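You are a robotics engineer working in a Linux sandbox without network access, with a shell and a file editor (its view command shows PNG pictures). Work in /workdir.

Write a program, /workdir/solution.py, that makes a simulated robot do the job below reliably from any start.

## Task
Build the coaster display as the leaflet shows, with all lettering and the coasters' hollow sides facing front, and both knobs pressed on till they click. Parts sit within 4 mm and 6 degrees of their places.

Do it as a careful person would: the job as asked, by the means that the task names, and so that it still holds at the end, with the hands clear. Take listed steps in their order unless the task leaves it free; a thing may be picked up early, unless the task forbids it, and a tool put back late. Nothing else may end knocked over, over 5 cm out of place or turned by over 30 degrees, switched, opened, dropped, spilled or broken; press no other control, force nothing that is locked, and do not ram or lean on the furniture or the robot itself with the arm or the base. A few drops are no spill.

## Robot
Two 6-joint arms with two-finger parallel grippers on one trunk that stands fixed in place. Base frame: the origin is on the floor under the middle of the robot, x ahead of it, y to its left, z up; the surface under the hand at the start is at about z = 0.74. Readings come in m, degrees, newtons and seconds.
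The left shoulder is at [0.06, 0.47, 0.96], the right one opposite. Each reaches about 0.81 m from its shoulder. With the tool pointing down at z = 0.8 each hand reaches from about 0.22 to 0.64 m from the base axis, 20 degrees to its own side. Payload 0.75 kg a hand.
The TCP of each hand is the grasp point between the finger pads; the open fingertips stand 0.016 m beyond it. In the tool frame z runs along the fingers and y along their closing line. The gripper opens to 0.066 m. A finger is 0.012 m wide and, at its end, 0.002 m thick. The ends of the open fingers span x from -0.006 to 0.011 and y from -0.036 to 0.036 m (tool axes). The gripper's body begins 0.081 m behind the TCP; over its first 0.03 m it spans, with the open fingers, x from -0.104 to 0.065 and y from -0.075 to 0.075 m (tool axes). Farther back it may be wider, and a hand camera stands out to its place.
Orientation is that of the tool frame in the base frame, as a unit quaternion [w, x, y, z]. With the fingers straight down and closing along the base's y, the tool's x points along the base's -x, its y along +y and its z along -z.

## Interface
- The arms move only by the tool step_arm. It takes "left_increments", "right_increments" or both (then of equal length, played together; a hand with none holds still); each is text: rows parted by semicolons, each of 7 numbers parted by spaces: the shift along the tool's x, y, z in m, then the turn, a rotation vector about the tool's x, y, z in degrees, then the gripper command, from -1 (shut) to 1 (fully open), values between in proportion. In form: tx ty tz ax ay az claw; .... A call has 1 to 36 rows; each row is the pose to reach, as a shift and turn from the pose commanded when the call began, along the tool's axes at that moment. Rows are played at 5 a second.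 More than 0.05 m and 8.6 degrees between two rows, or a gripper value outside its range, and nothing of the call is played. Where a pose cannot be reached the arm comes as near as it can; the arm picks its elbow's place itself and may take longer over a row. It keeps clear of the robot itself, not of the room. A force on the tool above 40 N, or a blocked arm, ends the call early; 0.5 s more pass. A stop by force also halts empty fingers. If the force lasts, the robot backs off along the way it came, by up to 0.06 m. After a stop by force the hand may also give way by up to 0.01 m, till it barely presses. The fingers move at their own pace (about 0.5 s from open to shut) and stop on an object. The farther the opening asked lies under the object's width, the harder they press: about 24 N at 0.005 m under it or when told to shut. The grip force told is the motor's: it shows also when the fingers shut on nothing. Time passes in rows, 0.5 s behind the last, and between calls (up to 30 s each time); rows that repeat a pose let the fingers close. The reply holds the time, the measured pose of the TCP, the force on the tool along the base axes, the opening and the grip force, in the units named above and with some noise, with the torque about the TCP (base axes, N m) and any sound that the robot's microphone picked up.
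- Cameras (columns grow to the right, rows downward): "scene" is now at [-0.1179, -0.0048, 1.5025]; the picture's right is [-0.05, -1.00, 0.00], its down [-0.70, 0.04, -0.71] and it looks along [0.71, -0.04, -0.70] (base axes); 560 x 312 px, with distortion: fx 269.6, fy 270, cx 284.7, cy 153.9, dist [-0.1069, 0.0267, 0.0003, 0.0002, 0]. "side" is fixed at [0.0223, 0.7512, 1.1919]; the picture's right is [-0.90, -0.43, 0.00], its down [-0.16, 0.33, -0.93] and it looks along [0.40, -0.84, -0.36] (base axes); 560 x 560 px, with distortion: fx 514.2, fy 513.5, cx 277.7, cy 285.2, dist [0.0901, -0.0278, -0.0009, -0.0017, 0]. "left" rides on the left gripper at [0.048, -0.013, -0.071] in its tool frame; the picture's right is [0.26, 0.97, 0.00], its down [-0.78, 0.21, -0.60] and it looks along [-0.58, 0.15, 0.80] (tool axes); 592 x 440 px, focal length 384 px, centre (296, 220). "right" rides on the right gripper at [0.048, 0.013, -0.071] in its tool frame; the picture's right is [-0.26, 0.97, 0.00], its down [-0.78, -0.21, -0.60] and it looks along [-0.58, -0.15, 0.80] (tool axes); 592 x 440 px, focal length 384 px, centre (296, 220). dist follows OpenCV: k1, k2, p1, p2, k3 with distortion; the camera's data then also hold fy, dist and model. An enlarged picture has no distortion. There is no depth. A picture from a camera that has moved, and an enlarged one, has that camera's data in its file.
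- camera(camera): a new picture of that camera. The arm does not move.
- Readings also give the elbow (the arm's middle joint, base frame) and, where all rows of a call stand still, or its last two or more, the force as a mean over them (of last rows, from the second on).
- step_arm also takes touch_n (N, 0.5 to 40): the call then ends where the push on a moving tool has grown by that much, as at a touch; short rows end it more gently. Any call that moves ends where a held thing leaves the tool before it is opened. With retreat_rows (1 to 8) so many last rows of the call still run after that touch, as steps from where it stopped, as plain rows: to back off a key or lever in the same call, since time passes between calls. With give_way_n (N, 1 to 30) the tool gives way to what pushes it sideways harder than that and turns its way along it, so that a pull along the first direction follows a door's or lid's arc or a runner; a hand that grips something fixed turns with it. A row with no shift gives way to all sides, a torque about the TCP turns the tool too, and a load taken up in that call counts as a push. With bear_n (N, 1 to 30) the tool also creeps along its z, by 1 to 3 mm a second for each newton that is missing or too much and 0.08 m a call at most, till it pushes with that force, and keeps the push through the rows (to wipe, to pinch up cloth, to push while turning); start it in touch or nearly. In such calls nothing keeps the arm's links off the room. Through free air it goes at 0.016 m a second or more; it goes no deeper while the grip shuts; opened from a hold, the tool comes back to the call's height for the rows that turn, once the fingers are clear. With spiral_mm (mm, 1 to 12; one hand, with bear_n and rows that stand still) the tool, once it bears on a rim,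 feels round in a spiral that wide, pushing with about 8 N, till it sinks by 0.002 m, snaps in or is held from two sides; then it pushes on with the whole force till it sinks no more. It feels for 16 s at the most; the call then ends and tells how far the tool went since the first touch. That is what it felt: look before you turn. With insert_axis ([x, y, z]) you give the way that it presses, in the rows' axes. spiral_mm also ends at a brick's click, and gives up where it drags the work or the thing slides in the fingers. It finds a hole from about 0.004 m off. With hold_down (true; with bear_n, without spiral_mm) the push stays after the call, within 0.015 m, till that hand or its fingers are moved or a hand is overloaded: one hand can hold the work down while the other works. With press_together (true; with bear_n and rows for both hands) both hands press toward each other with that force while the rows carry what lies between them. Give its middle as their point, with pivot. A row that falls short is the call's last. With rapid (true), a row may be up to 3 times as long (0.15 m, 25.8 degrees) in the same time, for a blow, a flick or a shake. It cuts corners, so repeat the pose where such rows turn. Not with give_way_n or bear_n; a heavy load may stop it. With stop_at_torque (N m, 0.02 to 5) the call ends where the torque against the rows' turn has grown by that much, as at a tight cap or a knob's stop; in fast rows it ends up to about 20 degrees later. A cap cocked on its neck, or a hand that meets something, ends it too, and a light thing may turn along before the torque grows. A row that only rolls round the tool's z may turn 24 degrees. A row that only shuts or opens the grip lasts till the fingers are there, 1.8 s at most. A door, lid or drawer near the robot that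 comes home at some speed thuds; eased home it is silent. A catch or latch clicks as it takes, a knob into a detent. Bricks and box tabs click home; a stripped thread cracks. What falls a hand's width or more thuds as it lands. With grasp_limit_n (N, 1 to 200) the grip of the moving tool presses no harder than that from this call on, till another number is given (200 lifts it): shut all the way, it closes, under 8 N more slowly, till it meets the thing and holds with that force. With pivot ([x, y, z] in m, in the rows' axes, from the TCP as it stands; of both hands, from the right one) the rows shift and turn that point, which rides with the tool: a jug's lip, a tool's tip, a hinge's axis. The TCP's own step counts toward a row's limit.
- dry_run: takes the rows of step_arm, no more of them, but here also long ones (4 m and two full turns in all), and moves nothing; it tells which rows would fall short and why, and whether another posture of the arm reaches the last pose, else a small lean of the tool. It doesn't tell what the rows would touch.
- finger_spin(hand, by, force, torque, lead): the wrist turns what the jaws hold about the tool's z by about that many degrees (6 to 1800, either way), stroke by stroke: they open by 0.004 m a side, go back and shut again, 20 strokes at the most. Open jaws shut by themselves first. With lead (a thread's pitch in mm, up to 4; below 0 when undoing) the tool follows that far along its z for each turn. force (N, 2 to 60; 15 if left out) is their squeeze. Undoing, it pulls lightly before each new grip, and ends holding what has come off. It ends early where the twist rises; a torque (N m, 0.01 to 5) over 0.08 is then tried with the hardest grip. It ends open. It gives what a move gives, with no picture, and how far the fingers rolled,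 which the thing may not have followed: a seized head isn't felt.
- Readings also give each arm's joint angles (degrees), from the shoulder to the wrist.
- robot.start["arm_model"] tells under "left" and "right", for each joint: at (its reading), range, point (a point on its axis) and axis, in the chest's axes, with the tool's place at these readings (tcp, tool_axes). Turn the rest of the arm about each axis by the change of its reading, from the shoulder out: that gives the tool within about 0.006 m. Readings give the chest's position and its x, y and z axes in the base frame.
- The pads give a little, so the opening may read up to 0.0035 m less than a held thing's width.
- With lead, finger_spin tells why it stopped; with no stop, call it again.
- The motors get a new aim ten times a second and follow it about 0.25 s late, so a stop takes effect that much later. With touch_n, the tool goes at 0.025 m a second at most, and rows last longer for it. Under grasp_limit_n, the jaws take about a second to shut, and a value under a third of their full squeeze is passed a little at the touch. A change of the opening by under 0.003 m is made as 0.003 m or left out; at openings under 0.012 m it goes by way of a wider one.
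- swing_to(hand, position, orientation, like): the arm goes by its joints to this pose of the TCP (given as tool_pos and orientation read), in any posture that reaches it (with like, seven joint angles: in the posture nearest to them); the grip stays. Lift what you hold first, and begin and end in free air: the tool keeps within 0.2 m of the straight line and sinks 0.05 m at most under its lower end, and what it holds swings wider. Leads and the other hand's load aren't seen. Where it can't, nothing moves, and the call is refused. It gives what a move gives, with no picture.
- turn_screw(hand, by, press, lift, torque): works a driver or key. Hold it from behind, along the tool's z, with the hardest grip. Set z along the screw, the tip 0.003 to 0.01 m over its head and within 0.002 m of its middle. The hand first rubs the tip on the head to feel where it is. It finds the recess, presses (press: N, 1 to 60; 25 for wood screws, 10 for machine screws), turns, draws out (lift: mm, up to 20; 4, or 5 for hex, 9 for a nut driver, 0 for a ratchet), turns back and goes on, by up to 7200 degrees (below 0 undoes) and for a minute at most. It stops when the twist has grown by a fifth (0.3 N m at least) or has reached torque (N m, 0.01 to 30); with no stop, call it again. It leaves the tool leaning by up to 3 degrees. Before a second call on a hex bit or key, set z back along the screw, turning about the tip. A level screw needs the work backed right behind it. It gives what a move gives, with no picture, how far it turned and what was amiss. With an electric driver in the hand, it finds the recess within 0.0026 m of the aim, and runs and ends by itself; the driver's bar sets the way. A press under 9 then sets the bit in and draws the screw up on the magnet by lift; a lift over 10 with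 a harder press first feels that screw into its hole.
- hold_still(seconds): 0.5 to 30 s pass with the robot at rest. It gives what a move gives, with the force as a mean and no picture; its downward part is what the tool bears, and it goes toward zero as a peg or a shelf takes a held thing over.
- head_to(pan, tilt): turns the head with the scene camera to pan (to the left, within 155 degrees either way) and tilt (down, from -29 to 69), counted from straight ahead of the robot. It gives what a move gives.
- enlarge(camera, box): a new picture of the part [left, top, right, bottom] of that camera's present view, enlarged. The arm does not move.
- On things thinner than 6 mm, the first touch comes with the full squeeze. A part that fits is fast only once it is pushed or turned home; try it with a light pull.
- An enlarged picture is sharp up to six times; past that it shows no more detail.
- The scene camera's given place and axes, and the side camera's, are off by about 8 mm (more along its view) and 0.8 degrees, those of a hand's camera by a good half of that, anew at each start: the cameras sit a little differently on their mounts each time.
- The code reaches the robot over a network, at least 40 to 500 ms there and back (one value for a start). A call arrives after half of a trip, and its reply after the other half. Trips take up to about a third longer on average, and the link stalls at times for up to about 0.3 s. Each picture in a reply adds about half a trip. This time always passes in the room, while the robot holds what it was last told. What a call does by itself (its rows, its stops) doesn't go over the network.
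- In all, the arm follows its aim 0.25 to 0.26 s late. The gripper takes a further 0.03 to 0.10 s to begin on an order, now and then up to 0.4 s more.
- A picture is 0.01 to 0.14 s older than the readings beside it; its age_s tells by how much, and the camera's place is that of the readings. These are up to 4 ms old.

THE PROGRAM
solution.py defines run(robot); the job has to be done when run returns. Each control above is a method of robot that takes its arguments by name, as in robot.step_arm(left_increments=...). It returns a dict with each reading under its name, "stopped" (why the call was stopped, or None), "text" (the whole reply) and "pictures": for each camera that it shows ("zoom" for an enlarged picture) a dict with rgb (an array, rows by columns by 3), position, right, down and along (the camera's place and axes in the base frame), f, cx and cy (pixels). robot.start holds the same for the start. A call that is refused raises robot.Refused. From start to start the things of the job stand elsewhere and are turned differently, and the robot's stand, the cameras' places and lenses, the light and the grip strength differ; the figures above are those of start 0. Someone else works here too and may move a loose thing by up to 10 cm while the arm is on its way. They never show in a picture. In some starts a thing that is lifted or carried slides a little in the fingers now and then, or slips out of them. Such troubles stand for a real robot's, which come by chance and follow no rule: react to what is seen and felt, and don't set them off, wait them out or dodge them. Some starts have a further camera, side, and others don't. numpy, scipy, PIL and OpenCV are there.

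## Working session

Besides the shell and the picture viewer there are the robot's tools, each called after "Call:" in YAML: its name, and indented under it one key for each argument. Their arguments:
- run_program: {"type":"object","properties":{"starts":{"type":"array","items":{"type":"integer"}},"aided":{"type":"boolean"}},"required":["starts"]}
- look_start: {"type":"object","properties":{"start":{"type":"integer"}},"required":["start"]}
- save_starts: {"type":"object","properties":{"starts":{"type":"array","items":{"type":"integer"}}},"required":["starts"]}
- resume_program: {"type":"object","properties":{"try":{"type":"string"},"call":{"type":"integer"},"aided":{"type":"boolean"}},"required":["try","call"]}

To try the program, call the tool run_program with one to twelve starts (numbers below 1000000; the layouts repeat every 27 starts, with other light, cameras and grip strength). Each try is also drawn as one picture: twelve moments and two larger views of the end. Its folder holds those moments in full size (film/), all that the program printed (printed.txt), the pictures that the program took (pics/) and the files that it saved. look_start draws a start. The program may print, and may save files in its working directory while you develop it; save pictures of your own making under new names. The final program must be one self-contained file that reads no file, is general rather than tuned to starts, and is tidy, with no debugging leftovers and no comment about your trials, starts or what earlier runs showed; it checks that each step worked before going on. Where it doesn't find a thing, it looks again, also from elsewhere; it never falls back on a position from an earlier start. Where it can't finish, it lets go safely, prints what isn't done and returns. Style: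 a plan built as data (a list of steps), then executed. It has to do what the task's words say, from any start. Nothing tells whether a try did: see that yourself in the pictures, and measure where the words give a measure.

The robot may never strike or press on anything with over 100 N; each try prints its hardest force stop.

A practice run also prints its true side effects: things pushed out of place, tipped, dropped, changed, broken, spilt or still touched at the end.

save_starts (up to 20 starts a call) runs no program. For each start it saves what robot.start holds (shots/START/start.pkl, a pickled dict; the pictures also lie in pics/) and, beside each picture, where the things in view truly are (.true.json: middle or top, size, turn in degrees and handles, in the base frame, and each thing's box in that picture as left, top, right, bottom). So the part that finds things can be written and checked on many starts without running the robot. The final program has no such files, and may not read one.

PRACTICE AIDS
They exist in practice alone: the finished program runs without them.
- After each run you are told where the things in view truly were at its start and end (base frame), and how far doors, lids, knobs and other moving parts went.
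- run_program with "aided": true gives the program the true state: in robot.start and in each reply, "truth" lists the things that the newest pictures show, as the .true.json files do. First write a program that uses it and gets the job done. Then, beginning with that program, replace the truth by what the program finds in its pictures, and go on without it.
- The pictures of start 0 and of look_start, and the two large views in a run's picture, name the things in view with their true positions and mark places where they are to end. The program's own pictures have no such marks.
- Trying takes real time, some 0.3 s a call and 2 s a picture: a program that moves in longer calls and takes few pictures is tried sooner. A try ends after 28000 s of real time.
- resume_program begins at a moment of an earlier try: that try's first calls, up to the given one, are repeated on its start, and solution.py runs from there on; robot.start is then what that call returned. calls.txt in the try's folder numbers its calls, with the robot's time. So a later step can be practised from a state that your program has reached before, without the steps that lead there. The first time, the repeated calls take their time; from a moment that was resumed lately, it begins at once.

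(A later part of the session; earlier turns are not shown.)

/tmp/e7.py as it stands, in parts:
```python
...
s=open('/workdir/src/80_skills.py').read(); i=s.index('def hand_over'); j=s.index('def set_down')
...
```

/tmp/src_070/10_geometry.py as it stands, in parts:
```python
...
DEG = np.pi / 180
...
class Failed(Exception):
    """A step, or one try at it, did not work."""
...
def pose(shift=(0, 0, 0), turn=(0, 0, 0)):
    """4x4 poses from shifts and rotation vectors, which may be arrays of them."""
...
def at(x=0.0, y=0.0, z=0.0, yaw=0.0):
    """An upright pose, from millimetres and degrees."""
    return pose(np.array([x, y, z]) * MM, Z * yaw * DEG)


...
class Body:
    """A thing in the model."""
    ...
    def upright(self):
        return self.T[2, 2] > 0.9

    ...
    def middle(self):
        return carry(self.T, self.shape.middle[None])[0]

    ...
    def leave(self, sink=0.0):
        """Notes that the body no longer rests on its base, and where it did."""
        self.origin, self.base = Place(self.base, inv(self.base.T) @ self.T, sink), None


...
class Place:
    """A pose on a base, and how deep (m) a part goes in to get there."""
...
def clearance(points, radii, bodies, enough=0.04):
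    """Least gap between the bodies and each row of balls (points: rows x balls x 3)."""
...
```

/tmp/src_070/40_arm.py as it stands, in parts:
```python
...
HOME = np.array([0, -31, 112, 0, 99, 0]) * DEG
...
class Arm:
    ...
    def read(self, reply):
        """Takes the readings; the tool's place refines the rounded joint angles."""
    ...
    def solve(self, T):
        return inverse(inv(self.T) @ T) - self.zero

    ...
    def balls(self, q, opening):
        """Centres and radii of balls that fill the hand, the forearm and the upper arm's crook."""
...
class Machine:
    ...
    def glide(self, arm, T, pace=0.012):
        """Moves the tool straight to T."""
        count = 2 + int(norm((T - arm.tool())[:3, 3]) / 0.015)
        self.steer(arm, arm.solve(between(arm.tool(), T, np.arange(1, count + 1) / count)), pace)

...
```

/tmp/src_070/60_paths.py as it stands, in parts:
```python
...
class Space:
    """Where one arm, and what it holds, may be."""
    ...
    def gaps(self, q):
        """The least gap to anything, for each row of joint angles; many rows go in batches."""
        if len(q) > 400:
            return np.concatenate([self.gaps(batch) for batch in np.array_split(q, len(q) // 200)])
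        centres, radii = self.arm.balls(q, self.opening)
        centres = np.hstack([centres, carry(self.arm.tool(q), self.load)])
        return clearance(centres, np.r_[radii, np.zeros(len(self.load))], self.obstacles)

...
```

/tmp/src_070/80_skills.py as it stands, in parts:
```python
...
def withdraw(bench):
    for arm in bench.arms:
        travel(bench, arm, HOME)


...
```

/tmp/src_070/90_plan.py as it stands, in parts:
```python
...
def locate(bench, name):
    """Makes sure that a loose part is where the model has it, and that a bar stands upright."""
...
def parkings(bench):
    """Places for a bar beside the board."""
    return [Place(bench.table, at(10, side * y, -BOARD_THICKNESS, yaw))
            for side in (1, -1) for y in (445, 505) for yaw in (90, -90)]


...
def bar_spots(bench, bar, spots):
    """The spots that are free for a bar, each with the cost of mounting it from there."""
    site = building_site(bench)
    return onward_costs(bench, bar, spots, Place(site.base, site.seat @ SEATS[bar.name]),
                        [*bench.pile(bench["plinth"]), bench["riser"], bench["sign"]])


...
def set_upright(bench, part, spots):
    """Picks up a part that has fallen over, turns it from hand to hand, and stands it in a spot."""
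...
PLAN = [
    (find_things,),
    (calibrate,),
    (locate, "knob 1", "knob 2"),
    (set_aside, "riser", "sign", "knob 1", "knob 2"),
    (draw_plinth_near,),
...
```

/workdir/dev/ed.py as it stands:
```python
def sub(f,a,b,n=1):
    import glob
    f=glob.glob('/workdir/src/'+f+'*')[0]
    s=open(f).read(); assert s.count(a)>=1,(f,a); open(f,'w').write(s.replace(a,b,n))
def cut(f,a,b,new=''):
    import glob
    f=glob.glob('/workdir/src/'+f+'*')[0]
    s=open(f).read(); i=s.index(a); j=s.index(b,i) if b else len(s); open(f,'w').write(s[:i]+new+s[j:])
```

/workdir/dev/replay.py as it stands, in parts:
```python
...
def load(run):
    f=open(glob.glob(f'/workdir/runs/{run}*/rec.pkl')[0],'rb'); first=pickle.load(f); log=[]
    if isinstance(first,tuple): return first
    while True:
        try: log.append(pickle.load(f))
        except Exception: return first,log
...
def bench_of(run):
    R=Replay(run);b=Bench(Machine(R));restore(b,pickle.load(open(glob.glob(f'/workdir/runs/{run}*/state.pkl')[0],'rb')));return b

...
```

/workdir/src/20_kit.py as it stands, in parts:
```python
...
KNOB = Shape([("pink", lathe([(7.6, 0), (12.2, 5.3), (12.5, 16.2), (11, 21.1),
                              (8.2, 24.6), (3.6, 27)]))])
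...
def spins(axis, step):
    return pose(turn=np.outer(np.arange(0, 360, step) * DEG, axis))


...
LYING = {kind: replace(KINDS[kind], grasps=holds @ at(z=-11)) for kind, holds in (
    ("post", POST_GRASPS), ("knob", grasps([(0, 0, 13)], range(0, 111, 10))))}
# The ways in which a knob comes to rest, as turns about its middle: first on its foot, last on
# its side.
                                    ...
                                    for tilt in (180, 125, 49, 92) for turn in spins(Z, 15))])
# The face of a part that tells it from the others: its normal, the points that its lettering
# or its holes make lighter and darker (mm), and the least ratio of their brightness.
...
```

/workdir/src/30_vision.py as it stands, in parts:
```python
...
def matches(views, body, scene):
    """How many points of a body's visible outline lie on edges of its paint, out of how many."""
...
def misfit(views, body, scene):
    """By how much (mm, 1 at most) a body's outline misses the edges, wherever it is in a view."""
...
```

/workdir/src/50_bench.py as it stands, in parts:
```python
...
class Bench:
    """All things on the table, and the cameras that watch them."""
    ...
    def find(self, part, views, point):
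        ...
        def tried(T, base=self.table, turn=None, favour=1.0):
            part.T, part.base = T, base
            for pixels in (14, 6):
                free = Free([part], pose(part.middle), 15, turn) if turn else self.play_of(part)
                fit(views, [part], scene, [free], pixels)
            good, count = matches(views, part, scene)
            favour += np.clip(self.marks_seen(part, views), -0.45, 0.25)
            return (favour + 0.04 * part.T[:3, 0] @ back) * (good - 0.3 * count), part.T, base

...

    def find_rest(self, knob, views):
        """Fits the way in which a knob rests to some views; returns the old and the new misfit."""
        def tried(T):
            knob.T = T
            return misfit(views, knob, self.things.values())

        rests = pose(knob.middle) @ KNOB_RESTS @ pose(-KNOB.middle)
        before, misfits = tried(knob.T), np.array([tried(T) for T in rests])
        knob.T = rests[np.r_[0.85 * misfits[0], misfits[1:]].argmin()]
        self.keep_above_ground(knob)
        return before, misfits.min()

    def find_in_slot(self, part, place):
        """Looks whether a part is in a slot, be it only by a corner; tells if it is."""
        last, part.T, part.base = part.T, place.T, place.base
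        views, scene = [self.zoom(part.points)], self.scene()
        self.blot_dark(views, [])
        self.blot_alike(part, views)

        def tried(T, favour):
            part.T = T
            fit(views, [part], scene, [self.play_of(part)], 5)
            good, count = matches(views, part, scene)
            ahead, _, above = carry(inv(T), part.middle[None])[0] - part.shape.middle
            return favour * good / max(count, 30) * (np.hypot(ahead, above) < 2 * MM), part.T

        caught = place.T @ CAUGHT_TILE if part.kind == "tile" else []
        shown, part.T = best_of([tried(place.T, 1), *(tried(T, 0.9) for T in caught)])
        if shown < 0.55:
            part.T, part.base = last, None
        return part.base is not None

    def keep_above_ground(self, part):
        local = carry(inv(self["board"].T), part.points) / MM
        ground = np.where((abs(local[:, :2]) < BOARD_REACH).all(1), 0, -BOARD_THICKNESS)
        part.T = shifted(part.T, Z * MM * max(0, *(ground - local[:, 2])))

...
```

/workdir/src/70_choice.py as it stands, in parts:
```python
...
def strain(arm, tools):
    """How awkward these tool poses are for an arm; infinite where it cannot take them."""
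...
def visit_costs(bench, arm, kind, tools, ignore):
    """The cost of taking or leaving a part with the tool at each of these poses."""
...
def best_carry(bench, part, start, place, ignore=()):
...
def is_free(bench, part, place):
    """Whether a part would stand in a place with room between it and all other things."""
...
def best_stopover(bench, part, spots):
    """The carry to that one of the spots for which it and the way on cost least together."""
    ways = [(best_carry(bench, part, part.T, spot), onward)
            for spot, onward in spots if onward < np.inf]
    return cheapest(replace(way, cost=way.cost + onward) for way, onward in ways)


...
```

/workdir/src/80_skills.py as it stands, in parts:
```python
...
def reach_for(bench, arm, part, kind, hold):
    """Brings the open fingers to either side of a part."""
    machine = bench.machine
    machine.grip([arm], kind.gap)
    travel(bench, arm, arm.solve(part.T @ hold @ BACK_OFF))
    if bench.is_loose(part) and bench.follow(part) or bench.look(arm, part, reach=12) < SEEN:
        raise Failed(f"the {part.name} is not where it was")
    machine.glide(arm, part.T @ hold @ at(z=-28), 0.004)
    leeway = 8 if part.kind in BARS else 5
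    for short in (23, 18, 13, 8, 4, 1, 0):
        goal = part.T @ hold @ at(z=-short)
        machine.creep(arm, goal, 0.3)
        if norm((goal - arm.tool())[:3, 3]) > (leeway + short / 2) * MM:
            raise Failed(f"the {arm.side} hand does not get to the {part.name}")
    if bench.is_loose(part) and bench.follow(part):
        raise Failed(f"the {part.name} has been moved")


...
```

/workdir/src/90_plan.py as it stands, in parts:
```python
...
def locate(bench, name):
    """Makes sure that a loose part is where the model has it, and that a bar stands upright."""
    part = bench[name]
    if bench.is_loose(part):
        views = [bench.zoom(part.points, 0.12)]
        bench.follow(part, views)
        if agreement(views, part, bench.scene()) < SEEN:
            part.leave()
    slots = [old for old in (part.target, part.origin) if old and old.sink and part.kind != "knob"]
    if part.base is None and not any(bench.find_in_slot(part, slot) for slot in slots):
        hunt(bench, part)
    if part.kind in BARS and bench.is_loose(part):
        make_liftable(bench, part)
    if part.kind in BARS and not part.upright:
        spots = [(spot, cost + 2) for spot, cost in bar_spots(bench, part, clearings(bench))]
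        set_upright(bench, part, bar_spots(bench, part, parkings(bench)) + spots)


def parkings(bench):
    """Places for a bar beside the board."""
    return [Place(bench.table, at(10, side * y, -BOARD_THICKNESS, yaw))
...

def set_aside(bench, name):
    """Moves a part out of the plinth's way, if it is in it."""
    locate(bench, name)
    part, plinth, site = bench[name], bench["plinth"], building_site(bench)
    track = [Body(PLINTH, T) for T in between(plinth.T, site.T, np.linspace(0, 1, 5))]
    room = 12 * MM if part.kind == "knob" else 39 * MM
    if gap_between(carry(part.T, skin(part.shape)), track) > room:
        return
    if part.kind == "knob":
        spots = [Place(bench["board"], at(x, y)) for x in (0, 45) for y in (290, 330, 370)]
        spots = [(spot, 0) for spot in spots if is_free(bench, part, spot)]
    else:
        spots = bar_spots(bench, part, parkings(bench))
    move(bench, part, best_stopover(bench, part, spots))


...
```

```bash
cd /workdir && cat > dev/x.py <<'EOF'
exec(open('/workdir/dev/ed.py').read())
cut('20', "# The ways in which a knob comes to rest", "# The face of a part", '''# The ways in which a knob comes to rest, as turns about its middle: on its foot, on its head,
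# on its bevel and on its side.
KNOB_ON_SIDE = spins(Z, 15) @ pose(turn=Y * 92 * DEG)
KNOB_RESTS = np.vstack([spins(Y, 180), spins(Z, 15) @ pose(turn=Y * 49 * DEG), KNOB_ON_SIDE])
''')
cut('50', "    def find_rest(self", "    def find_in_slot(self", '''    def likeliest_rest(self, knob, views):
        """The way of resting in which a knob fits some views best, and its misfit then."""
        scene = [body for body in self.scene() if body is not knob]
        rests = pose(knob.middle) @ KNOB_RESTS @ pose(-KNOB.middle)
        misfits = np.array([misfit(views, Body(KNOB, T), scene) for T in rests])
        misfits[1:] *= 1.15
        return rests[misfits.argmin()], misfits.min()

    def has_rolled(self, knob):
        """Whether the last pictures show that a knob rests otherwise than the model has it."""
        T, least = self.likeliest_rest(knob, self.last_views)
        turned = T[:3, 2] @ knob.T[:3, 2] < np.cos(35 * DEG)
        return turned and least < 0.7 * misfit(self.last_views, knob, self.scene())

''')
sub('50', """        good, count = matches(views, part, scene)
        self.keep_above_ground(part)
""", """        if part.kind == "knob":
            part.T = self.likeliest_rest(part, views)[0]
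        good, count = matches(views, part, scene)
        self.keep_above_ground(part)
""")
sub('80', """        raise Failed(f"the {part.name} is not where it was")
    machine.glide(arm, part.T @ hold @ at(z=-28), 0.004)
""", """        raise Failed(f"the {part.name} is not where it was")
    if part.kind == "knob" and bench.has_rolled(part):
        part.leave()
        raise Failed(f"the {part.name} has rolled over")
    machine.glide(arm, part.T @ hold @ at(z=-28), 0.004)
""")
sub('90', '''    """Makes sure that a loose part is where the model has it, and that a bar stands upright."""''',
 '''    """Makes sure that a loose part is where the model has it; stands a fallen bar or knob up."""''')
sub('90', """        set_upright(bench, part, bar_spots(bench, part, parkings(bench)) + spots)

""", """        set_upright(bench, part, bar_spots(bench, part, parkings(bench)) + spots)
    if part.kind == "knob" and not part.upright:
        stand_knob(bench, part)

""")
sub('90', """def set_aside(bench, name):""", '''def knob_spots(bench, knob):
    """Free places for a knob on the board, between the racks on the left."""
    spots = [Place(bench["board"], at(x, y)) for x in (0, 45) for y in (290, 330, 370)]
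    return [(spot, 0) for spot in spots if is_free(bench, knob, spot)]


def stand_knob(bench, knob):
    """Stands a fallen knob on its foot; one that lies awkwardly is first laid down more handily."""
    spots = knob_spots(bench, knob) + [(spot, 1) for spot in parkings(bench)[::2]
                                       if is_free(bench, knob, spot)]
    lying = [(Place(spot.base, spot.seat @ at(z=12.5) @ turn @ pose(-KNOB.middle)), spot)
             for spot, _ in spots[::2] for turn in KNOB_ON_SIDE[::3]]
    handy = sorted(((rest, 2 + best_carry(bench, knob, rest.T, spot).cost) for rest, spot in lying),
                   key=lambda option: option[1])
    move(bench, knob, best_stopover(bench, knob, spots + handy[:8]))
    if not knob.upright:
        move(bench, knob, best_stopover(bench, knob, spots))


def set_aside(bench, name):''')
cut('90', """    if part.kind == "knob":
        spots = [Place(bench["board"], at(x, y)) for x in (0, 45)""", """    else:
        spots = bar_spots(bench, part, parkings""", """    if part.kind == "knob":
        spots = knob_spots(bench, part)
""")
EOF
python dev/x.py; sed -n 80,100p dev/debug.py | cut -c1-220; cat dev/t12.py; cat > /tmp/k2.py <<'EOF'
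exec(open('/workdir/dev/replay.py').read())
b=bench_of('069_start3070')
for a in b.arms: a.q=HOME.copy(); a.held=None
k=b['knob 1']; k.base=b['board']
class Stop(Exception): pass
def move(b,p,w):
    tool=p.T@w.hold if w.arm else None
    print('  cost %.1f'%w.cost, w.arm and (w.arm.side, 'up' if w.place.T[2,2]>.9 else 'lie', 'tilt %.0f'%np.degrees(np.arccos(-tool[2,2])), (w.place.T[:3,3]*1000).round()),end='')
    if w.arm: p.T=w.place.T
for xy in ((20,330),(80,240),(-20,430)):
  for tilt,yaw in ((92,0),(92,90),(92,180),(92,270),(49,0)):
    k.T=b['board'].T@at(*xy,12.5 if xy[1]<400 else 3.5,yaw)@pose(turn=Y*tilt*DEG)@pose(-KNOB.middle); b.keep_above_ground(k)
    t=time.time(); print(xy,tilt,yaw,end=''); stand_knob(b,k); print(' %.1fs'%(time.time()-t))
EOF
python /tmp/k2.py
```

```text
    def wrap(name, text):
        old = G[name]
        def f(*a, **k):
            print(' >', name, text(*a, **k), 't=%.0f' % R.t, 'call', len(R.log)); return old(*a, **k)
        G[name] = f
    wrap('take', lambda b, p, w: '%s %s %.1f' % (p.name, w.arm and w.arm.side, w.cost))
    wrap('put', lambda b, a, p: '%s on %s' % (a.held.name, p.base.name))
    wrap('let_go', lambda b, a, p: '%s off %s' % (a.held.name, (a.tool() @ a.in_hand - p.T)[:3, 3] / MM))
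    wrap('slide_plinth', lambda b, g, lifted=False: '%s %s' % ((g - b['plinth'].T)[:3, 3] / MM, lifted))
    wrap('drag', lambda b, p, w: '%s %s %.1f %s' % (p.name, w.arm.side, w.cost, w.hold[:3, 3] / MM))
    wrap('hunt', lambda b, p: p.name)
    wrap('calibrate', lambda b: '')
    old_send = Machine.send
    def send(self, rows):
        try: old_send(self, rows)
        finally:
            behind = max(abs(a.aim - a.q).max() for a in rows) / DEG
            if behind > 8: print('   behind %.1f' % behind)
    Machine.send = send
    old_follow = Bench.follow
    def follow(self, body, views=None):

del PLAN[2:]
TRIES = 2
(20, 330) 92 0  cost 5.8 ('left', 'lie', 'tilt 2', array([432., 246., 762.]))  cost 2.9 ('left', 'up', 'tilt 42', array([442., 255., 749.])) 8.2s
(20, 330) 92 90  cost 5.8 ('left', 'lie', 'tilt 2', array([432., 246., 762.]))  cost 2.9 ('left', 'up', 'tilt 42', array([442., 255., 749.])) 8.4s
(20, 330) 92 180  cost 5.2 ('left', 'up', 'tilt 42', array([442., 255., 749.])) 8.2s
(20, 330) 92 270  cost 5.8 ('left', 'lie', 'tilt 2', array([432., 246., 762.]))  cost 2.9 ('left', 'up', 'tilt 42', array([442., 255., 749.])) 7.9s
(20, 330) 49 0  cost 1.2 ('left', 'up', 'tilt 9', array([442., 255., 749.])) 7.6s
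(80, 240) 92 0  cost 5.8 ('left', 'lie', 'tilt 2', array([432., 246., 762.]))  cost 2.9 ('left', 'up', 'tilt 42', array([442., 255., 749.])) 8.0s
(80, 240) 92 90  cost 9.0 ('left', 'up', 'tilt 44', array([442., 255., 749.])) 7.2s
(80, 240) 92 180  cost 6.6 ('left', 'lie', 'tilt 2', array([496., 245., 762.]))  cost 3.4 ('left', 'up', 'tilt 52', array([442., 255., 749.])) 9.2s
(80, 240) 92 270  cost 10.3 ('left', 'lie', 'tilt 17', array([496., 245., 762.]))  cost 3.4 ('left', 'up', 'tilt 52', array([442., 255., 749.])) 8.0s
(80, 240) 49 0  cost 2.4 ('left', 'up', 'tilt 9', array([442., 255., 749.])) 7.3s
(-20, 430) 92 0  cost inf None  cost inf None 6.8s
(-20, 430) 92 90  cost 18.0 ('left', 'lie', 'tilt 23', array([496., 245., 762.]))  cost 3.4 ('left', 'up', 'tilt 52', array([442., 255., 749.])) 9.3s
(-20, 430) 92 180  cost inf None  cost inf None 7.3s
(-20, 430) 92 270  cost 17.3 ('left', 'lie', 'tilt 26', array([432., 246., 762.]))  cost 2.9 ('left', 'up', 'tilt 42', array([442., 255., 749.])) 8.3s
(-20, 430) 49 0  cost inf None  cost inf None 7.1s
```

```bash
cd /workdir && sed -n 1,75p src/60_paths.py | grep -v '^$'; cat > /tmp/k3.py <<'EOF'
exec(open('/workdir/dev/replay.py').read())
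b=bench_of('069_start3070')
for a in b.arms: a.q=HOME.copy(); a.held=None
k=b['knob 1']; k.base=b['board']; arm=b.arms[0]
for xy in ((-20,430),(-20,470),(60,450),(60,400)):
    k.T=b['board'].T@at(*xy,3.5,0)@pose(turn=Y*92*DEG)@pose(-KNOB.middle); b.keep_above_ground(k)
    kind=LYING['knob']; tools=(k.T@kind.holds).reshape(-1,4,4); s=strain(arm,tools); c=visit_costs(b,arm,kind,tools,[k])
    i=np.argsort(tools[:,2,2])[:2]
    print(xy,k.middle,s[i],c[i],c.min(),Space(b,arm,[k],kind.gap,alone=True).gaps(arm.solve(tools[i]))*1000)
EOF
python /tmp/k3.py
```

```text
# ---------------------------------------------------------------------------
# Clear paths
# ---------------------------------------------------------------------------
# The robot's deck and shoulders, and the wall on its right, which may almost touch the deck.
ROBOT = Shape([(None, block((-300, 205), (-650, 650), (700, 840))),
               (None, block((-500, 1100), (-900, -635), (700, 1700)))]
              + [(None, lathe([(70, 840), (70, 1030)], x=60, y=y, sides=8)) for y in (470, -470)])
# The table and the leaflet on it, seen from the board.
SURROUNDINGS = Shape([(None, block((-220, 600), (-800, 800), (-60, -BOARD_THICKNESS))),
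                      (None, block((245, 450), (-330, 330), (-BOARD_THICKNESS, 280)))])
def skin(shape, spacing=0.008):
    """Points all over the edges of a shape."""
    counts = (norm(shape.b - shape.a) / spacing).astype(int) + 2
    points = np.vstack([np.linspace(a, b, n) for a, b, n in zip(shape.a, shape.b, counts)])
    return points[np.unique((points / spacing * 1.5).round(), axis=0, return_index=True)[1]]
class Space:
    """Where one arm, and what it holds, may be."""
    def __init__(self, bench, arm, ignore=(), opening=None, alone=False):
        self.arm = arm
        self.opening = arm.opening if opening is None else opening
        self.load = np.zeros((0, 3))
        if arm.held and not alone:
            self.load, ignore = carry(arm.in_hand, skin(arm.held.shape)), (arm.held, *ignore)
        bench.scene()
        self.obstacles = [body for body in bench.things.values() if body not in ignore]
        self.obstacles += [Body(ROBOT, np.eye(4)), bench.table]
        if not alone:
            self.obstacles += bench.other(arm).bodies()
    def gaps(self, q):
        """The least gap to anything, for each row of joint angles; many rows go in batches."""
        if len(q) > 400:
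            return np.concatenate([self.gaps(batch) for batch in np.array_split(q, len(q) // 200)])
        centres, radii = self.arm.balls(q, self.opening)
        centres = np.hstack([centres, carry(self.arm.tool(q), self.load)])
        return clearance(centres, np.r_[radii, np.zeros(len(self.load))], self.obstacles)
    def route(self, goal, margin=0.03):
        """Joint angles that lead from where the arm is to the goal, clear of everything."""
        start = self.arm.q
        ends = self.arm.tool(np.array([start, goal]))[:, :3, 3]
        end_gaps = self.gaps(np.array([start, goal]))
        end_gaps -= 0.3 * abs(end_gaps) + 1 * MM
        def clear(a, b):
            q = paced([[a, b]], 0.012)[0]
            away = norm(self.arm.tool(q)[:, None, :3, 3] - ends)
            wanted = np.minimum(margin, (end_gaps + 0.2 * away).min(1))
            return all((self.gaps(q[part]) >= wanted[part]).all()
                       for part in (slice(3, None, 6), slice(None)) if len(q[part]))
        def escapes(q):
            """Ways out of an end, straight up or back, each as a list that starts at the end."""
            tool = self.arm.tool(q)
            steps = (0, 40), (0, 90), (0, 150), (50, 0), (50, 70), (100, 0)
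            outs = self.arm.solve(np.array([at(z=up) @ tool @ at(z=-back) for back, up in steps]))
            return [[q]] + [[q, out] for out in outs
                            if joint_room(out) > 0 and abs(out - q).max() < 1 and clear(q, out)]
        def length(way):
            return norm(np.diff(way, axis=0)).sum()
        if clear(start, goal):
            return [goal]
        trees = [escapes(start), escapes(goal)]
        pairs = sorted(itertools.product(*trees), key=lambda two: length(two[0] + two[1][::-1]))
        for first, last in pairs:
(-20, 430) [0.42 0.4  0.75] [0.02 1.88] [inf inf] inf [-3.63 -3.63]
(-20, 470) [0.42 0.44 0.75] [0.02  inf] [inf inf] inf [-12.48 -12.48]
(60, 450) [0.5  0.41 0.75] [0.02  inf] [0.64  inf] 0.6382080672758946 [6.55 6.54]
(60, 400) [0.5  0.36 0.76] [0.02 1.41] [1.88 3.29] 1.8819378421312172 [2.55 2.5 ]
```

```bash
cd /workdir && cat >> /tmp/k3.py <<'EOF'
k.T=b['board'].T@at(-20,470,3.5,0)@pose(turn=Y*92*DEG)@pose(-KNOB.middle); tools=(k.T@kind.holds).reshape(-1,4,4); i=np.argsort(tools[:,2,2])[:1]
S=Space(b,arm,[k],kind.gap,alone=True); c,r=arm.balls(arm.solve(tools[i]),kind.gap)
for o in S.obstacles:
    g=clearance(c,r,[o])
    if g<0.02: print(o.name,g,o.middle)
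EOF
python /tmp/k3.py | tail -n +5
```

```text
sign [-0.01] [0.45 0.41 0.76]
 [0.01] [ 0.63 -0.04  0.86]
```

```bash
cd /workdir && sed -i 's/((rest, 2 + best_carry(bench, knob, rest.T, spot).cost)/((rest, 3 + best_carry(bench, knob, rest.T, spot).cost)/' src/90_plan.py && cat > dev/t14.py <<'EOF'


# lays the knobs down at a random heading, and leaves the model with them upright
def topple(bench, name):
    k, board = bench[name], bench['board']
    rng = np.random.default_rng(int(abs(bench.machine.robot.start['left_tool_pos'][1]) * 1e4 + bench.lens['f'] * 100) + int(name[-1]))
    locate(bench, name)
    def rests(seat): return [Place(board, seat @ at(z=12.5) @ turn @ pose(-KNOB.middle)) for turn in KNOB_ON_SIDE]
    if k.upright:
        seats = [at(x, y) for x in (20, 50) for y in (230, 280, 340)]
        move(bench, k, best_stopover(bench, k, [(r, 0) for s in seats for r in rests(s)[::2] if is_free(bench, k, r)]))
    for _ in range(200):
        r = rests(at(rng.uniform(-20, 70), rng.uniform(220, 390)))[rng.integers(24)]
        if is_free(bench, k, r) and (way := best_carry(bench, k, k.T, r)).cost < 6:
            move(bench, k, way); break
    print('back laid', name[-1], int(np.degrees(np.arctan2(k.T[1, 2], k.T[0, 2]))))
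    withdraw(bench)
    k.T = pose([*k.middle[:2], board.T[2, 3]])
def shift_knob(bench, name):
    locate(bench, name); k = bench[name]
    move(bench, k, best_stopover(bench, k, knob_spots(bench, k)))
_rest = Bench.likeliest_rest
def likeliest_rest(self, knob, views):
    T, m = _rest(self, knob, views); old = misfit(views, knob, self.scene())
    line = '%d %.2f/%.2f t%d h%d' % (len(views), m, old, np.degrees(np.arccos(np.clip(T[2, 2], -1, 1))), np.degrees(np.arctan2(T[1, 2], T[0, 2])))
    print(' rest' if len(views) == 2 and T[:3, 2] @ knob.T[:3, 2] > .9 else 'back', line); return T, m
Bench.likeliest_rest = likeliest_rest
PLAN.insert(3, (topple, 'knob 1', 'knob 2'))
EOF
cat > dev/t15.py <<'EOF'
PLAN[4:] = [(shift_knob, 'knob 1', 'knob 2')]
EOF
dev/build.sh debug t3 t14 t15
```

```text
2724 solution.py
```

Call:
run_program:
  starts: [3030,3031,3032,3033,3034,3035]
  aided: true

```text
start 3030: the program ran to its end; ended at 1075 s after 599 calls; force stops 0; side effects: none; picture: runs/072_start3030/film.png
truly, at the start (base frame, m): terrazzo display plinth middle [0.538, 0.086, 0.777], turned -91.0 degrees; slotted oak riser middle [0.414, 0.088, 0.771], turned -91.0 degrees; purple display coaster middle [0.42, -0.232, 0.8], turned -91.0 degrees; blue display coaster middle [0.582, -0.219, 0.8], turned -91.0 degrees; green display coaster middle [0.312, -0.23, 0.8], turned -91.0 degrees; yellow display coaster middle [0.474, -0.217, 0.8], turned -91.0 degrees; orange display coaster middle [0.366, -0.215, 0.8], turned -91.0 degrees; red display coaster middle [0.528, -0.234, 0.8], turned -91.0 degrees; sign post middle [0.575, 0.425, 0.852], turned -91.0 degrees; sign post middle [0.574, 0.355, 0.852], turned -91.0 degrees; header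 sign middle [0.347, 0.134, 0.769], turned 92.0 degrees; black price tile middle [0.395, 0.393, 0.774], turned -91.0 degrees; white price tile middle [0.335, 0.395, 0.774], turned -91.0 degrees; post knob middle [0.485, 0.427, 0.762], turned -91.0 degrees; post knob middle [0.498, 0.317, 0.762], turned 67.0 degrees; coaster display work board middle [0.454, 0.087, 0.753], turned -91.0 degrees
truly, at the end (base frame, m): terrazzo display plinth middle [0.539, 0.085, 0.777], turned -91.0 degrees; slotted oak riser middle [0.414, 0.088, 0.771], turned -91.0 degrees; purple display coaster middle [0.42, -0.232, 0.8], turned -91.0 degrees; blue display coaster middle [0.582, -0.22, 0.8], turned -91.0 degrees; green display coaster middle [0.312, -0.23, 0.8], turned -91.0 degrees; yellow display coaster middle [0.474, -0.217, 0.8], turned -91.0 degrees; orange display coaster middle [0.367, -0.215, 0.8], turned -91.0 degrees; red display coaster middle [0.528, -0.234, 0.8], turned -91.0 degrees; sign post middle [0.575, 0.425, 0.852], turned -91.0 degrees; sign post middle [0.574, 0.355, 0.852], turned -91.0 degrees; header sign middle [0.348, 0.134, 0.769], turned 92.0 degrees; black price tile middle [0.395, 0.393, 0.774], turned -91.0 degrees; white price tile middle [0.335, 0.395, 0.774], turned -91.0 degrees; post knob middle [0.46, 0.457, 0.762], turned -122.0 degrees; post knob middle [0.462, 0.378, 0.762], turned 59.0 degrees; coaster display work board middle [0.454, 0.087, 0.753], turned -91.0 degrees
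Trouble: the knob 1 did not stay in its place. 111 | back laid 1 0 | back laid 2 59 | back 2 0.19/0.68 t92 h0 | Trouble: the knob 1 has rolled over. 331 | back 5 0.42/0.37 t92 h0 | back 2 0.29/0.67 t92 h59 | Trouble: the knob 2 has rolled over. 480 | back 5 0.62/0.54 t92 h59 | back 10 0.54/0.46 t92 h59 | BUILT

start 3031: the program ran to its end; ended at 989 s after 563 calls; force stops 0; side effects: none; picture: runs/072_start3031/film.png
truly, at the start (base frame, m): terrazzo display plinth middle [0.503, -0.013, 0.777], turned -89.0 degrees; slotted oak riser middle [0.378, -0.014, 0.771], turned -89.0 degrees; purple display coaster middle [0.394, -0.334, 0.8], turned -89.0 degrees; blue display coaster middle [0.556, -0.316, 0.8], turned -89.0 degrees; green display coaster middle [0.286, -0.335, 0.8], turned -89.0 degrees; yellow display coaster middle [0.448, -0.317, 0.8], turned -89.0 degrees; orange display coaster middle [0.34, -0.318, 0.8], turned -89.0 degrees; red display coaster middle [0.502, -0.333, 0.8], turned -89.0 degrees; sign post middle [0.529, 0.327, 0.852], turned -89.0 degrees; sign post middle [0.53, 0.257, 0.852], turned -89.0 degrees; header sign middle [0.298, -0.015, 0.769], turned -89.0 degrees; black price tile middle [0.35, 0.291, 0.774], turned -89.0 degrees; white price tile middle [0.29, 0.29, 0.774], turned -89.0 degrees; post knob middle [0.4, 0.43, 0.753], turned -165.0 degrees; post knob middle [0.44, 0.257, 0.762], turned -89.0 degrees; coaster display work board middle [0.418, -0.014, 0.753], turned -89.0 degrees
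truly, at the end (base frame, m): terrazzo display plinth middle [0.503, -0.013, 0.777], turned -89.0 degrees; slotted oak riser middle [0.378, -0.014, 0.771], turned -89.0 degrees; purple display coaster middle [0.394, -0.334, 0.8], turned -89.0 degrees; blue display coaster middle [0.556, -0.316, 0.8], turned -89.0 degrees; green display coaster middle [0.286, -0.335, 0.8], turned -89.0 degrees; yellow display coaster middle [0.448, -0.318, 0.8], turned -89.0 degrees; orange display coaster middle [0.34, -0.319, 0.8], turned -89.0 degrees; red display coaster middle [0.502, -0.333, 0.8], turned -89.0 degrees; sign post middle [0.53, 0.327, 0.852], turned -89.0 degrees; sign post middle [0.53, 0.257, 0.852], turned -89.0 degrees; header sign middle [0.298, -0.015, 0.769], turned -89.0 degrees; black price tile middle [0.35, 0.291, 0.774], turned -89.0 degrees; white price tile middle [0.29, 0.29, 0.774], turned -89.0 degrees; post knob middle [0.417, 0.274, 0.762], turned 0.0 degrees; post knob middle [0.458, 0.356, 0.762], turned 31.0 degrees; coaster display work board middle [0.418, -0.014, 0.753], turned -89.0 degrees
back laid 1 -149 | back laid 2 -103 | back 2 0.28/0.50 t92 h-149 | Trouble: the knob 1 has rolled over. 237 | back 5 0.46/0.40 t92 h-149 | back 2 0.30/0.75 t92 h-105 | Trouble: the knob 2 has rolled over. 387 | back 5 0.31/0.74 t92 h-105 | Trouble: the knob 2 did not stay in its place. 455 | back 5 0.37/0.31 t92 h89 | BUILT

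start 3032: the program ran to its end; ended at 934 s after 586 calls; force stops 0; side effects: none; picture: runs/072_start3032/film.png
truly, at the start (base frame, m): terrazzo display plinth middle [0.553, -0.011, 0.777], turned -91.0 degrees; slotted oak riser middle [0.393, 0.047, 0.771], turned -91.0 degrees; purple display coaster middle [0.433, -0.328, 0.8], turned -91.0 degrees; blue display coaster middle [0.595, -0.316, 0.8], turned -91.0 degrees; green display coaster middle [0.325, -0.326, 0.8], turned -91.0 degrees; yellow display coaster middle [0.487, -0.314, 0.8], turned -91.0 degrees; orange display coaster middle [0.379, -0.311, 0.8], turned -91.0 degrees; red display coaster middle [0.541, -0.331, 0.8], turned -91.0 degrees; sign post middle [0.591, 0.328, 0.852], turned -91.0 degrees; sign post middle [0.59, 0.258, 0.852], turned -91.0 degrees; header sign middle [0.348, -0.006, 0.769], turned -91.0 degrees; black price tile middle [0.411, 0.298, 0.774], turned -91.0 degrees; white price tile middle [0.351, 0.299, 0.774], turned -91.0 degrees; post knob middle [0.522, 0.375, 0.762], turned 97.0 degrees; post knob middle [0.516, 0.258, 0.762], turned -80.0 degrees; coaster display work board middle [0.468, -0.009, 0.753], turned -91.0 degrees
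truly, at the end (base frame, m): terrazzo display plinth middle [0.553, -0.011, 0.777], turned -91.0 degrees; slotted oak riser middle [0.393, 0.047, 0.771], turned -91.0 degrees; purple display coaster middle [0.433, -0.328, 0.8], turned -91.0 degrees; blue display coaster middle [0.595, -0.316, 0.8], turned -91.0 degrees; green display coaster middle [0.325, -0.326, 0.8], turned -91.0 degrees; yellow display coaster middle [0.487, -0.314, 0.8], turned -91.0 degrees; orange display coaster middle [0.379, -0.311, 0.8], turned -91.0 degrees; red display coaster middle [0.541, -0.331, 0.8], turned -91.0 degrees; sign post middle [0.592, 0.328, 0.852], turned -91.0 degrees; sign post middle [0.59, 0.258, 0.852], turned -91.0 degrees; header sign middle [0.348, -0.006, 0.769], turned -91.0 degrees; black price tile middle [0.411, 0.298, 0.774], turned -91.0 degrees; white price tile middle [0.351, 0.299, 0.774], turned -91.0 degrees; post knob middle [0.523, 0.279, 0.762], turned 1.0 degrees; post knob middle [0.478, 0.321, 0.762], turned -136.0 degrees; coaster display work board middle [0.468, -0.009, 0.753], turned -91.0 degrees
back laid 1 -151 | Trouble: a move ended early: stopped in row 8 (left hand): the held thing left the tool; t | back 5 0.39/0.32 t92 h75 | back laid 2 133 | back 2 0.19/0.56 t92 h-149 | Trouble: the knob 1 has rolled over. 365 | back 5 0.39/0.32 t92 h-149 | back 2 0.18/0.70 t92 h135 | Trouble: the knob 2 has rolled over. 479 | back 5 0.44/0.34 t92 h135 | BUILT

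start 3033: the program ran to its end; ended at 991 s after 572 calls; force stops 0; side effects: none; picture: runs/072_start3033/film.png
truly, at the start (base frame, m): terrazzo display plinth middle [0.496, -0.055, 0.777], turned -91.0 degrees; slotted oak riser middle [0.366, -0.035, 0.771], turned 82.0 degrees; purple display coaster middle [0.379, -0.373, 0.8], turned -91.0 degrees; blue display coaster middle [0.541, -0.359, 0.8], turned -91.0 degrees; green display coaster middle [0.271, -0.371, 0.8], turned -91.0 degrees; yellow display coaster middle [0.433, -0.358, 0.8], turned -91.0 degrees; orange display coaster middle [0.325, -0.356, 0.8], turned -91.0 degrees; red display coaster middle [0.487, -0.374, 0.8], turned -91.0 degrees; sign post middle [0.532, 0.285, 0.852], turned -91.0 degrees; sign post middle [0.531, 0.215, 0.852], turned -91.0 degrees; header sign middle [0.291, -0.051, 0.769], turned -91.0 degrees; black price tile middle [0.352, 0.253, 0.774], turned -91.0 degrees; white price tile middle [0.292, 0.254, 0.774], turned -91.0 degrees; post knob middle [0.442, 0.286, 0.762], turned -91.0 degrees; post knob middle [0.441, 0.216, 0.762], turned -91.0 degrees; coaster display work board middle [0.411, -0.053, 0.753], turned -91.0 degrees
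truly, at the end (base frame, m): terrazzo display plinth middle [0.496, -0.055, 0.777], turned -91.0 degrees; slotted oak riser middle [0.366, -0.035, 0.771], turned 82.0 degrees; purple display coaster middle [0.379, -0.373, 0.8], turned -91.0 degrees; blue display coaster middle [0.541, -0.36, 0.8], turned -91.0 degrees; green display coaster middle [0.271, -0.371, 0.8], turned -91.0 degrees; yellow display coaster middle [0.433, -0.358, 0.8], turned -91.0 degrees; orange display coaster middle [0.325, -0.356, 0.8], turned -91.0 degrees; red display coaster middle [0.487, -0.375, 0.8], turned -91.0 degrees; sign post middle [0.532, 0.285, 0.852], turned -91.0 degrees; sign post middle [0.531, 0.215, 0.852], turned -91.0 degrees; header sign middle [0.291, -0.051, 0.769], turned -91.0 degrees; black price tile middle [0.352, 0.253, 0.774], turned -91.0 degrees; white price tile middle [0.292, 0.254, 0.774], turned -91.0 degrees; post knob middle [0.461, 0.236, 0.762], turned -11.0 degrees; post knob middle [0.419, 0.318, 0.762], turned -174.0 degrees; coaster display leaflet middle [0.768, 0.085, 0.873], turned -92.0 degrees
back laid 1 -15 | back laid 2 -30 | back 2 0.18/0.63 t92 h-14 | Trouble: the knob 1 has rolled over. 242 | back 5 0.31/0.28 t92 h-14 | back 2 0.16/0.74 t92 h-30 | Trouble: the knob 2 has rolled over. 394 | back 5 0.38/0.33 t92 h-30 | Trouble: the knob 2 is not where it was. 465 | back 5 0.43/0.31 t92 h75 | BUILT

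start 3034: the program ran to its end; ended at 1287 s after 825 calls; force stops 0; side effects: none; picture: runs/072_start3034/film.png
truly, at the start (base frame, m): terrazzo display plinth middle [0.577, -0.033, 0.777], turned -90.0 degrees; slotted oak riser middle [0.452, -0.033, 0.771], turned -90.0 degrees; purple display coaster middle [0.464, -0.353, 0.8], turned -90.0 degrees; blue display coaster middle [0.626, -0.338, 0.8], turned -90.0 degrees; green display coaster middle [0.356, -0.353, 0.8], turned -90.0 degrees; yellow display coaster middle [0.518, -0.337, 0.8], turned -90.0 degrees; orange display coaster middle [0.41, -0.337, 0.8], turned -90.0 degrees; red display coaster middle [0.572, -0.353, 0.8], turned -90.0 degrees; sign post middle [0.608, 0.306, 0.852], turned -90.0 degrees; sign post middle [0.608, 0.236, 0.852], turned -90.0 degrees; header sign middle [0.369, -0.009, 0.769], turned -81.0 degrees; black price tile middle [0.428, 0.272, 0.774], turned -90.0 degrees; white price tile middle [0.368, 0.272, 0.774], turned -90.0 degrees; post knob middle [0.531, 0.351, 0.762], turned 21.0 degrees; post knob middle [0.515, 0.249, 0.762], turned 14.0 degrees; coaster display work board middle [0.492, -0.033, 0.753], turned -90.0 degrees
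truly, at the end (base frame, m): terrazzo display plinth middle [0.577, -0.033, 0.777], turned -90.0 degrees; slotted oak riser middle [0.452, -0.033, 0.771], turned -90.0 degrees; purple display coaster middle [0.464, -0.353, 0.8], turned -90.0 degrees; blue display coaster middle [0.626, -0.338, 0.8], turned -90.0 degrees; green display coaster middle [0.356, -0.353, 0.8], turned -90.0 degrees; yellow display coaster middle [0.518, -0.337, 0.8], turned -90.0 degrees; orange display coaster middle [0.41, -0.337, 0.8], turned -90.0 degrees; red display coaster middle [0.572, -0.354, 0.8], turned -90.0 degrees; sign post middle [0.608, 0.306, 0.852], turned -90.0 degrees; sign post middle [0.608, 0.236, 0.852], turned -90.0 degrees; header sign middle [0.369, -0.009, 0.769], turned -81.0 degrees; black price tile middle [0.428, 0.272, 0.774], turned -90.0 degrees; white price tile middle [0.368, 0.272, 0.774], turned -90.0 degrees; post knob middle [0.495, 0.257, 0.762], turned -15.0 degrees; post knob middle [0.493, 0.337, 0.762], turned -43.0 degrees; coaster display work board middle [0.492, -0.033, 0.753], turned -90.0 degrees
Trouble: the knob 1 did not stay in its place. 149 | back 5 0.41/0.37 t92 h-120 | Trouble: the knob 1 did not stay in its place. 332 | back 5 0.38/0.35 t92 h-120 | back laid 1 -120 | back laid 2 150 | back 2 0.18/0.64 t92 h-120 | Trouble: the knob 1 has rolled over. 567 | back 5 0.36/0.28 t92 h-120 | back 2 0.25/0.75 t92 h150 | Trouble: the knob 2 has rolled over. 719 | back 5 0.34/0.29 t92 h150 | BUILT

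start 3035: the program ran to its end; ended at 1035 s after 563 calls; force stops 0; side effects: none; picture: runs/072_start3035/film.png
truly, at the start (base frame, m): terrazzo display plinth middle [0.497, -0.044, 0.777], turned -90.0 degrees; slotted oak riser middle [0.335, -0.007, 0.771], turned -90.0 degrees; purple display coaster middle [0.388, -0.365, 0.8], turned -90.0 degrees; blue display coaster middle [0.55, -0.348, 0.8], turned -90.0 degrees; green display coaster middle [0.28, -0.366, 0.8], turned -90.0 degrees; yellow display coaster middle [0.442, -0.349, 0.8], turned -90.0 degrees; orange display coaster middle [0.334, -0.35, 0.8], turned -90.0 degrees; red display coaster middle [0.496, -0.364, 0.8], turned -90.0 degrees; sign post middle [0.524, 0.296, 0.852], turned -90.0 degrees; sign post middle [0.525, 0.226, 0.852], turned -90.0 degrees; header sign middle [0.292, -0.046, 0.769], turned -90.0 degrees; black price tile middle [0.345, 0.259, 0.774], turned -90.0 degrees; white price tile middle [0.285, 0.259, 0.774], turned -90.0 degrees; post knob middle [0.459, 0.337, 0.762], turned 126.0 degrees; post knob middle [0.449, 0.223, 0.762], turned -90.0 degrees; coaster display work board middle [0.412, -0.045, 0.753], turned -90.0 degrees
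truly, at the end (base frame, m): terrazzo display plinth middle [0.497, -0.044, 0.777], turned -90.0 degrees; slotted oak riser middle [0.335, -0.007, 0.771], turned -90.0 degrees; purple display coaster middle [0.388, -0.365, 0.8], turned -90.0 degrees; blue display coaster middle [0.55, -0.348, 0.8], turned -90.0 degrees; green display coaster middle [0.28, -0.366, 0.8], turned -90.0 degrees; yellow display coaster middle [0.442, -0.349, 0.8], turned -90.0 degrees; orange display coaster middle [0.334, -0.35, 0.8], turned -90.0 degrees; red display coaster middle [0.496, -0.364, 0.8], turned -90.0 degrees; sign post middle [0.525, 0.296, 0.852], turned -90.0 degrees; sign post middle [0.525, 0.226, 0.852], turned -90.0 degrees; header sign middle [0.292, -0.046, 0.769], turned -90.0 degrees; black price tile middle [0.345, 0.259, 0.774], turned -90.0 degrees; white price tile middle [0.285, 0.259, 0.774], turned -90.0 degrees; post knob middle [0.459, 0.244, 0.762], turned 75.0 degrees; post knob middle [0.411, 0.286, 0.762], turned -121.0 degrees; coaster display work board middle [0.412, -0.045, 0.753], turned -90.0 degrees
Trouble: the knob 1 has been moved. 124 | back laid 1 90 | back laid 2 -150 | back 2 0.21/0.66 t92 h89 | Trouble: the knob 1 has rolled over. 345 | back 5 0.41/0.36 t92 h89 | back 2 0.19/0.57 t92 h-149 | Trouble: the knob 2 has rolled over. 457 | back 5 0.39/0.35 t92 h-149 | BUILT
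```

```bash
cd /workdir; cat dev/looks.py | head -20; grep -h -B7 "did not stay" runs/072_start3034/log.txt runs/072_start3031/log.txt runs/072_start3030/log.txt | cut -c1-120 | grep -v rest; grep -h " rest" runs/072*/log.txt | awk '{print $3,$4}' | tr '\n' ';' | cut -c1-900; for s in 0 1 2 3 4 5; do grep look runs/072_start303$s/log.txt | tail -1 | cut -c1-30; done
```

```text
import sys,glob,pickle,cv2,numpy as np
# usage: looks.py run i j k ...
L=pickle.load(open(glob.glob(f'/workdir/runs/{sys.argv[1]}*/looks.pkl')[0],'rb'))
ims=[cv2.imdecode(L[int(i)],1) for i in sys.argv[2:]]
W=max(i.shape[1] for i in ims); ims=[cv2.copyMakeBorder(i,0,0,0,W-i.shape[1],0) for i in ims]
c=2 if len(ims)>3 else 1
ims+=[ims[0]*0]*(-len(ims)%c)
cv2.imwrite('/workdir/dev/a.png',np.vstack([np.hstack(ims[i:i+c]) for i in range(0,len(ims),c)]))
   look 7 knob 1 0.77 part [ 0.13  1.   -0.25 -0.1  -0.13 -0.03] arm [1.15 0.5  0.75]
 > put knob 1 on board t=230 call 129
   look 8 knob 1 0.94 part [ 0.19  0.67 -0.55  0.03 -0.05  0.06] arm [0.63 0.3  0.56]
   look 9 knob 1 0.99 part [ 0.4   0.38  0.07 -0.08  0.02 -0.03] arm [ 0.37 -0.31  0.22]
   look 10 knob 1 0.99 part [ 0.34  0.52 -0.83 -0.08  0.08  0.  ] arm [0.83 0.39 0.32]
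 > let_go knob 1 off [-0.64  0.94  0.11] t=247 call 144
   look 11 knob 1 0.14 part [ 1.78 -0.76 -0.95  0.19 -0.09 -0.02] arm [0.91 0.51 0.44]
Trouble: the knob 1 did not stay in its place. 149
--
   look 31 knob 1 0.98 part [-0.02  0.11  0.76  0.15 -0.37  0.3 ] arm [ 1.2  -0.67  0.11]
 > put knob 1 on board t=511 call 311
   look 32 knob 1 1.00 part [ 0.14  0.46 -0.71 -0.04 -0.09 -0.1 ] arm [ 0.83  0.15 -0.14]
   look 33 knob 1 0.98 part [-0.93  0.67 -0.74 -0.07  0.03 -0.04] arm [0.6  0.28 0.8 ]
   look 34 knob 1 1.00 part [-0.02  0.28 -0.54 -0.06 -0.01 -0.04] arm [0.54 0.3  0.07]
 > let_go knob 1 off [ 0.69 -0.11  0.29] t=534 call 327
   look 35 knob 1 1.00 part [ 2.54  8.78 -1.05 -0.41 -0.49  0.11] arm [0.74 0.62 0.62]
Trouble: the knob 1 did not stay in its place. 332
--
   look 45 knob 2 1.00 part [ 0.37  0.81  0.46  0.09 -0.16  0.08] arm [0.07 0.45 0.57]
 > put knob 2 on board t=771 call 434
   look 46 knob 2 1.00 part [-0.47 -0.26 -0.13 -0.19  0.14  0.08] arm [0.03 0.04 0.28]
   look 47 knob 2 0.98 part [-0.06 -1.05 -0.94  0.1   0.01 -0.08] arm [ 1.   -0.71 -0.09]
   look 48 knob 2 1.00 part [-0.18 -0.03 -0.44  0.04 -0.05  0.13] arm [ 0.04 -0.35  0.09]
 > let_go knob 2 off [ 0.74 -0.88  0.11] t=796 call 450
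   look 49 knob 2 1.00 part [ 0.72  7.77 -1.68 -0.06 -0.35  0.15] arm [ 0.62 -0.15  0.11]
Trouble: the knob 2 did not stay in its place. 455
--
   look 1 knob 1 1.00 part [ 1.33 -0.25 -0.74 -0.11  0.05  0.13] arm [-0.06 -0.21 -0.26]
 > put knob 1 on board t=197 call 90
   look 2 knob 1 1.00 part [ 1.1   0.06  0.76 -0.1   0.1   0.18] arm [-1.34 -0.08 -1.11]
   look 3 knob 1 1.00 part [-0.27  0.12  0.01 -0.05 -0.12 -0.05] arm [0.17 0.11 0.25]
   look 4 knob 1 1.00 part [ 0.25  0.85  0.56 -0.06  0.19  0.09] arm [-0.91  0.08  0.45]
 > let_go knob 1 off [2.94 0.56 0.1 ] t=222 call 106
   look 5 knob 1 1.00 part [-9.99 -5.6  -1.69  1.03  1.02  0.01] arm [-0.25 -0.2   0.09]
Trouble: the knob 1 did not stay in its place. 111
0.33/0.33 t0;0.29/0.22 t92;0.22/0.24 t0;0.18/0.14 t92;0.28/0.28 t0;0.25/0.22 t92;0.26/0.21 t92;0.20/0.17 t92;0.13/0.14 t0;0.21/0.17 t92;0.14/0.14 t0;0.46/0.46 t0;0.18/0.16 t92;0.22/0.22 t0;0.20/0.17 t92;0.27/0.19 t92;0.37/0.28 t92;0.16/0.14 t0;0.28/0.24 t92;0.20/0.17 t92;0.15/0.15 t0;0.31/0.29 t0;0.24/0.20 t92;0.37/0.39 t0;0.26/0.20 t92;0.28/0.23 t92;0.28/0.26 t0;0.23/0.19 t92;0.21/0.17 t92;0.16/0.16 t0;0.20/0.15 t92;0.14/0.14 t0;0.22/0.23 t0;0.23/0.19 t92;0.26/0.28 t0;0.18/0.13 t92;0.16/0.14 t92;0.17/0.13 t92;0.17/0.18 t0;0.25/0.21 t92;0.34/0.20 t92;0.12/0.12 t0;0.16/0.16 t0;0.30/0.23 t92;0.21/0.19 t92;0.23/0.20 t92;0.24/0.23 t0;0.25/0.21 t92;0.18/0.15 t92;0.19/0.19 t0;0.26/0.23 t92;0.31/0.31 t0;0.28/0.22 t92;0.16/0.14 t92;0.27/0.23 t92;0.16/0.15 t0;0.19/0.17 t92;0.15/0.15 t0;0.22/0.22 t0;0.15/0.13 t92;0.18/0.57 t92;0.21/0.20 t0;0.15/0.12 t92;0.27/0.27 t0;0.16/0.13 t92;0.21/0.18 t92;0.1
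   look 67 knob 2 1.00 part [-
   look 61 knob 2 1.00 part [ 
   look 63 knob 2 1.00 part [ 
   look 61 knob 2 1.00 part [-
   look 97 knob 2 1.00 part [-
   look 62 knob 2 1.00 part [-
```

```bash
cd /workdir && python - <<'EOF'
import pickle,cv2,numpy as np,re
ims=[]
for s in range(3030,3036):
    L=pickle.load(open(f'runs/072_start{s}/looks.pkl','rb')); log=open(f'runs/072_start{s}/log.txt').read()
    row=[]
    for k in (1,2):
        n=int(re.findall(r'look (\d+) knob %d'%k,log)[-1]); im=cv2.imdecode(L[n],1)[:,:444]
        row.append(im[70:290,110:330])
    ims.append(np.vstack(row))
cv2.imwrite('dev/a.png',np.hstack(ims))
EOF
```

```text
(no output)
```

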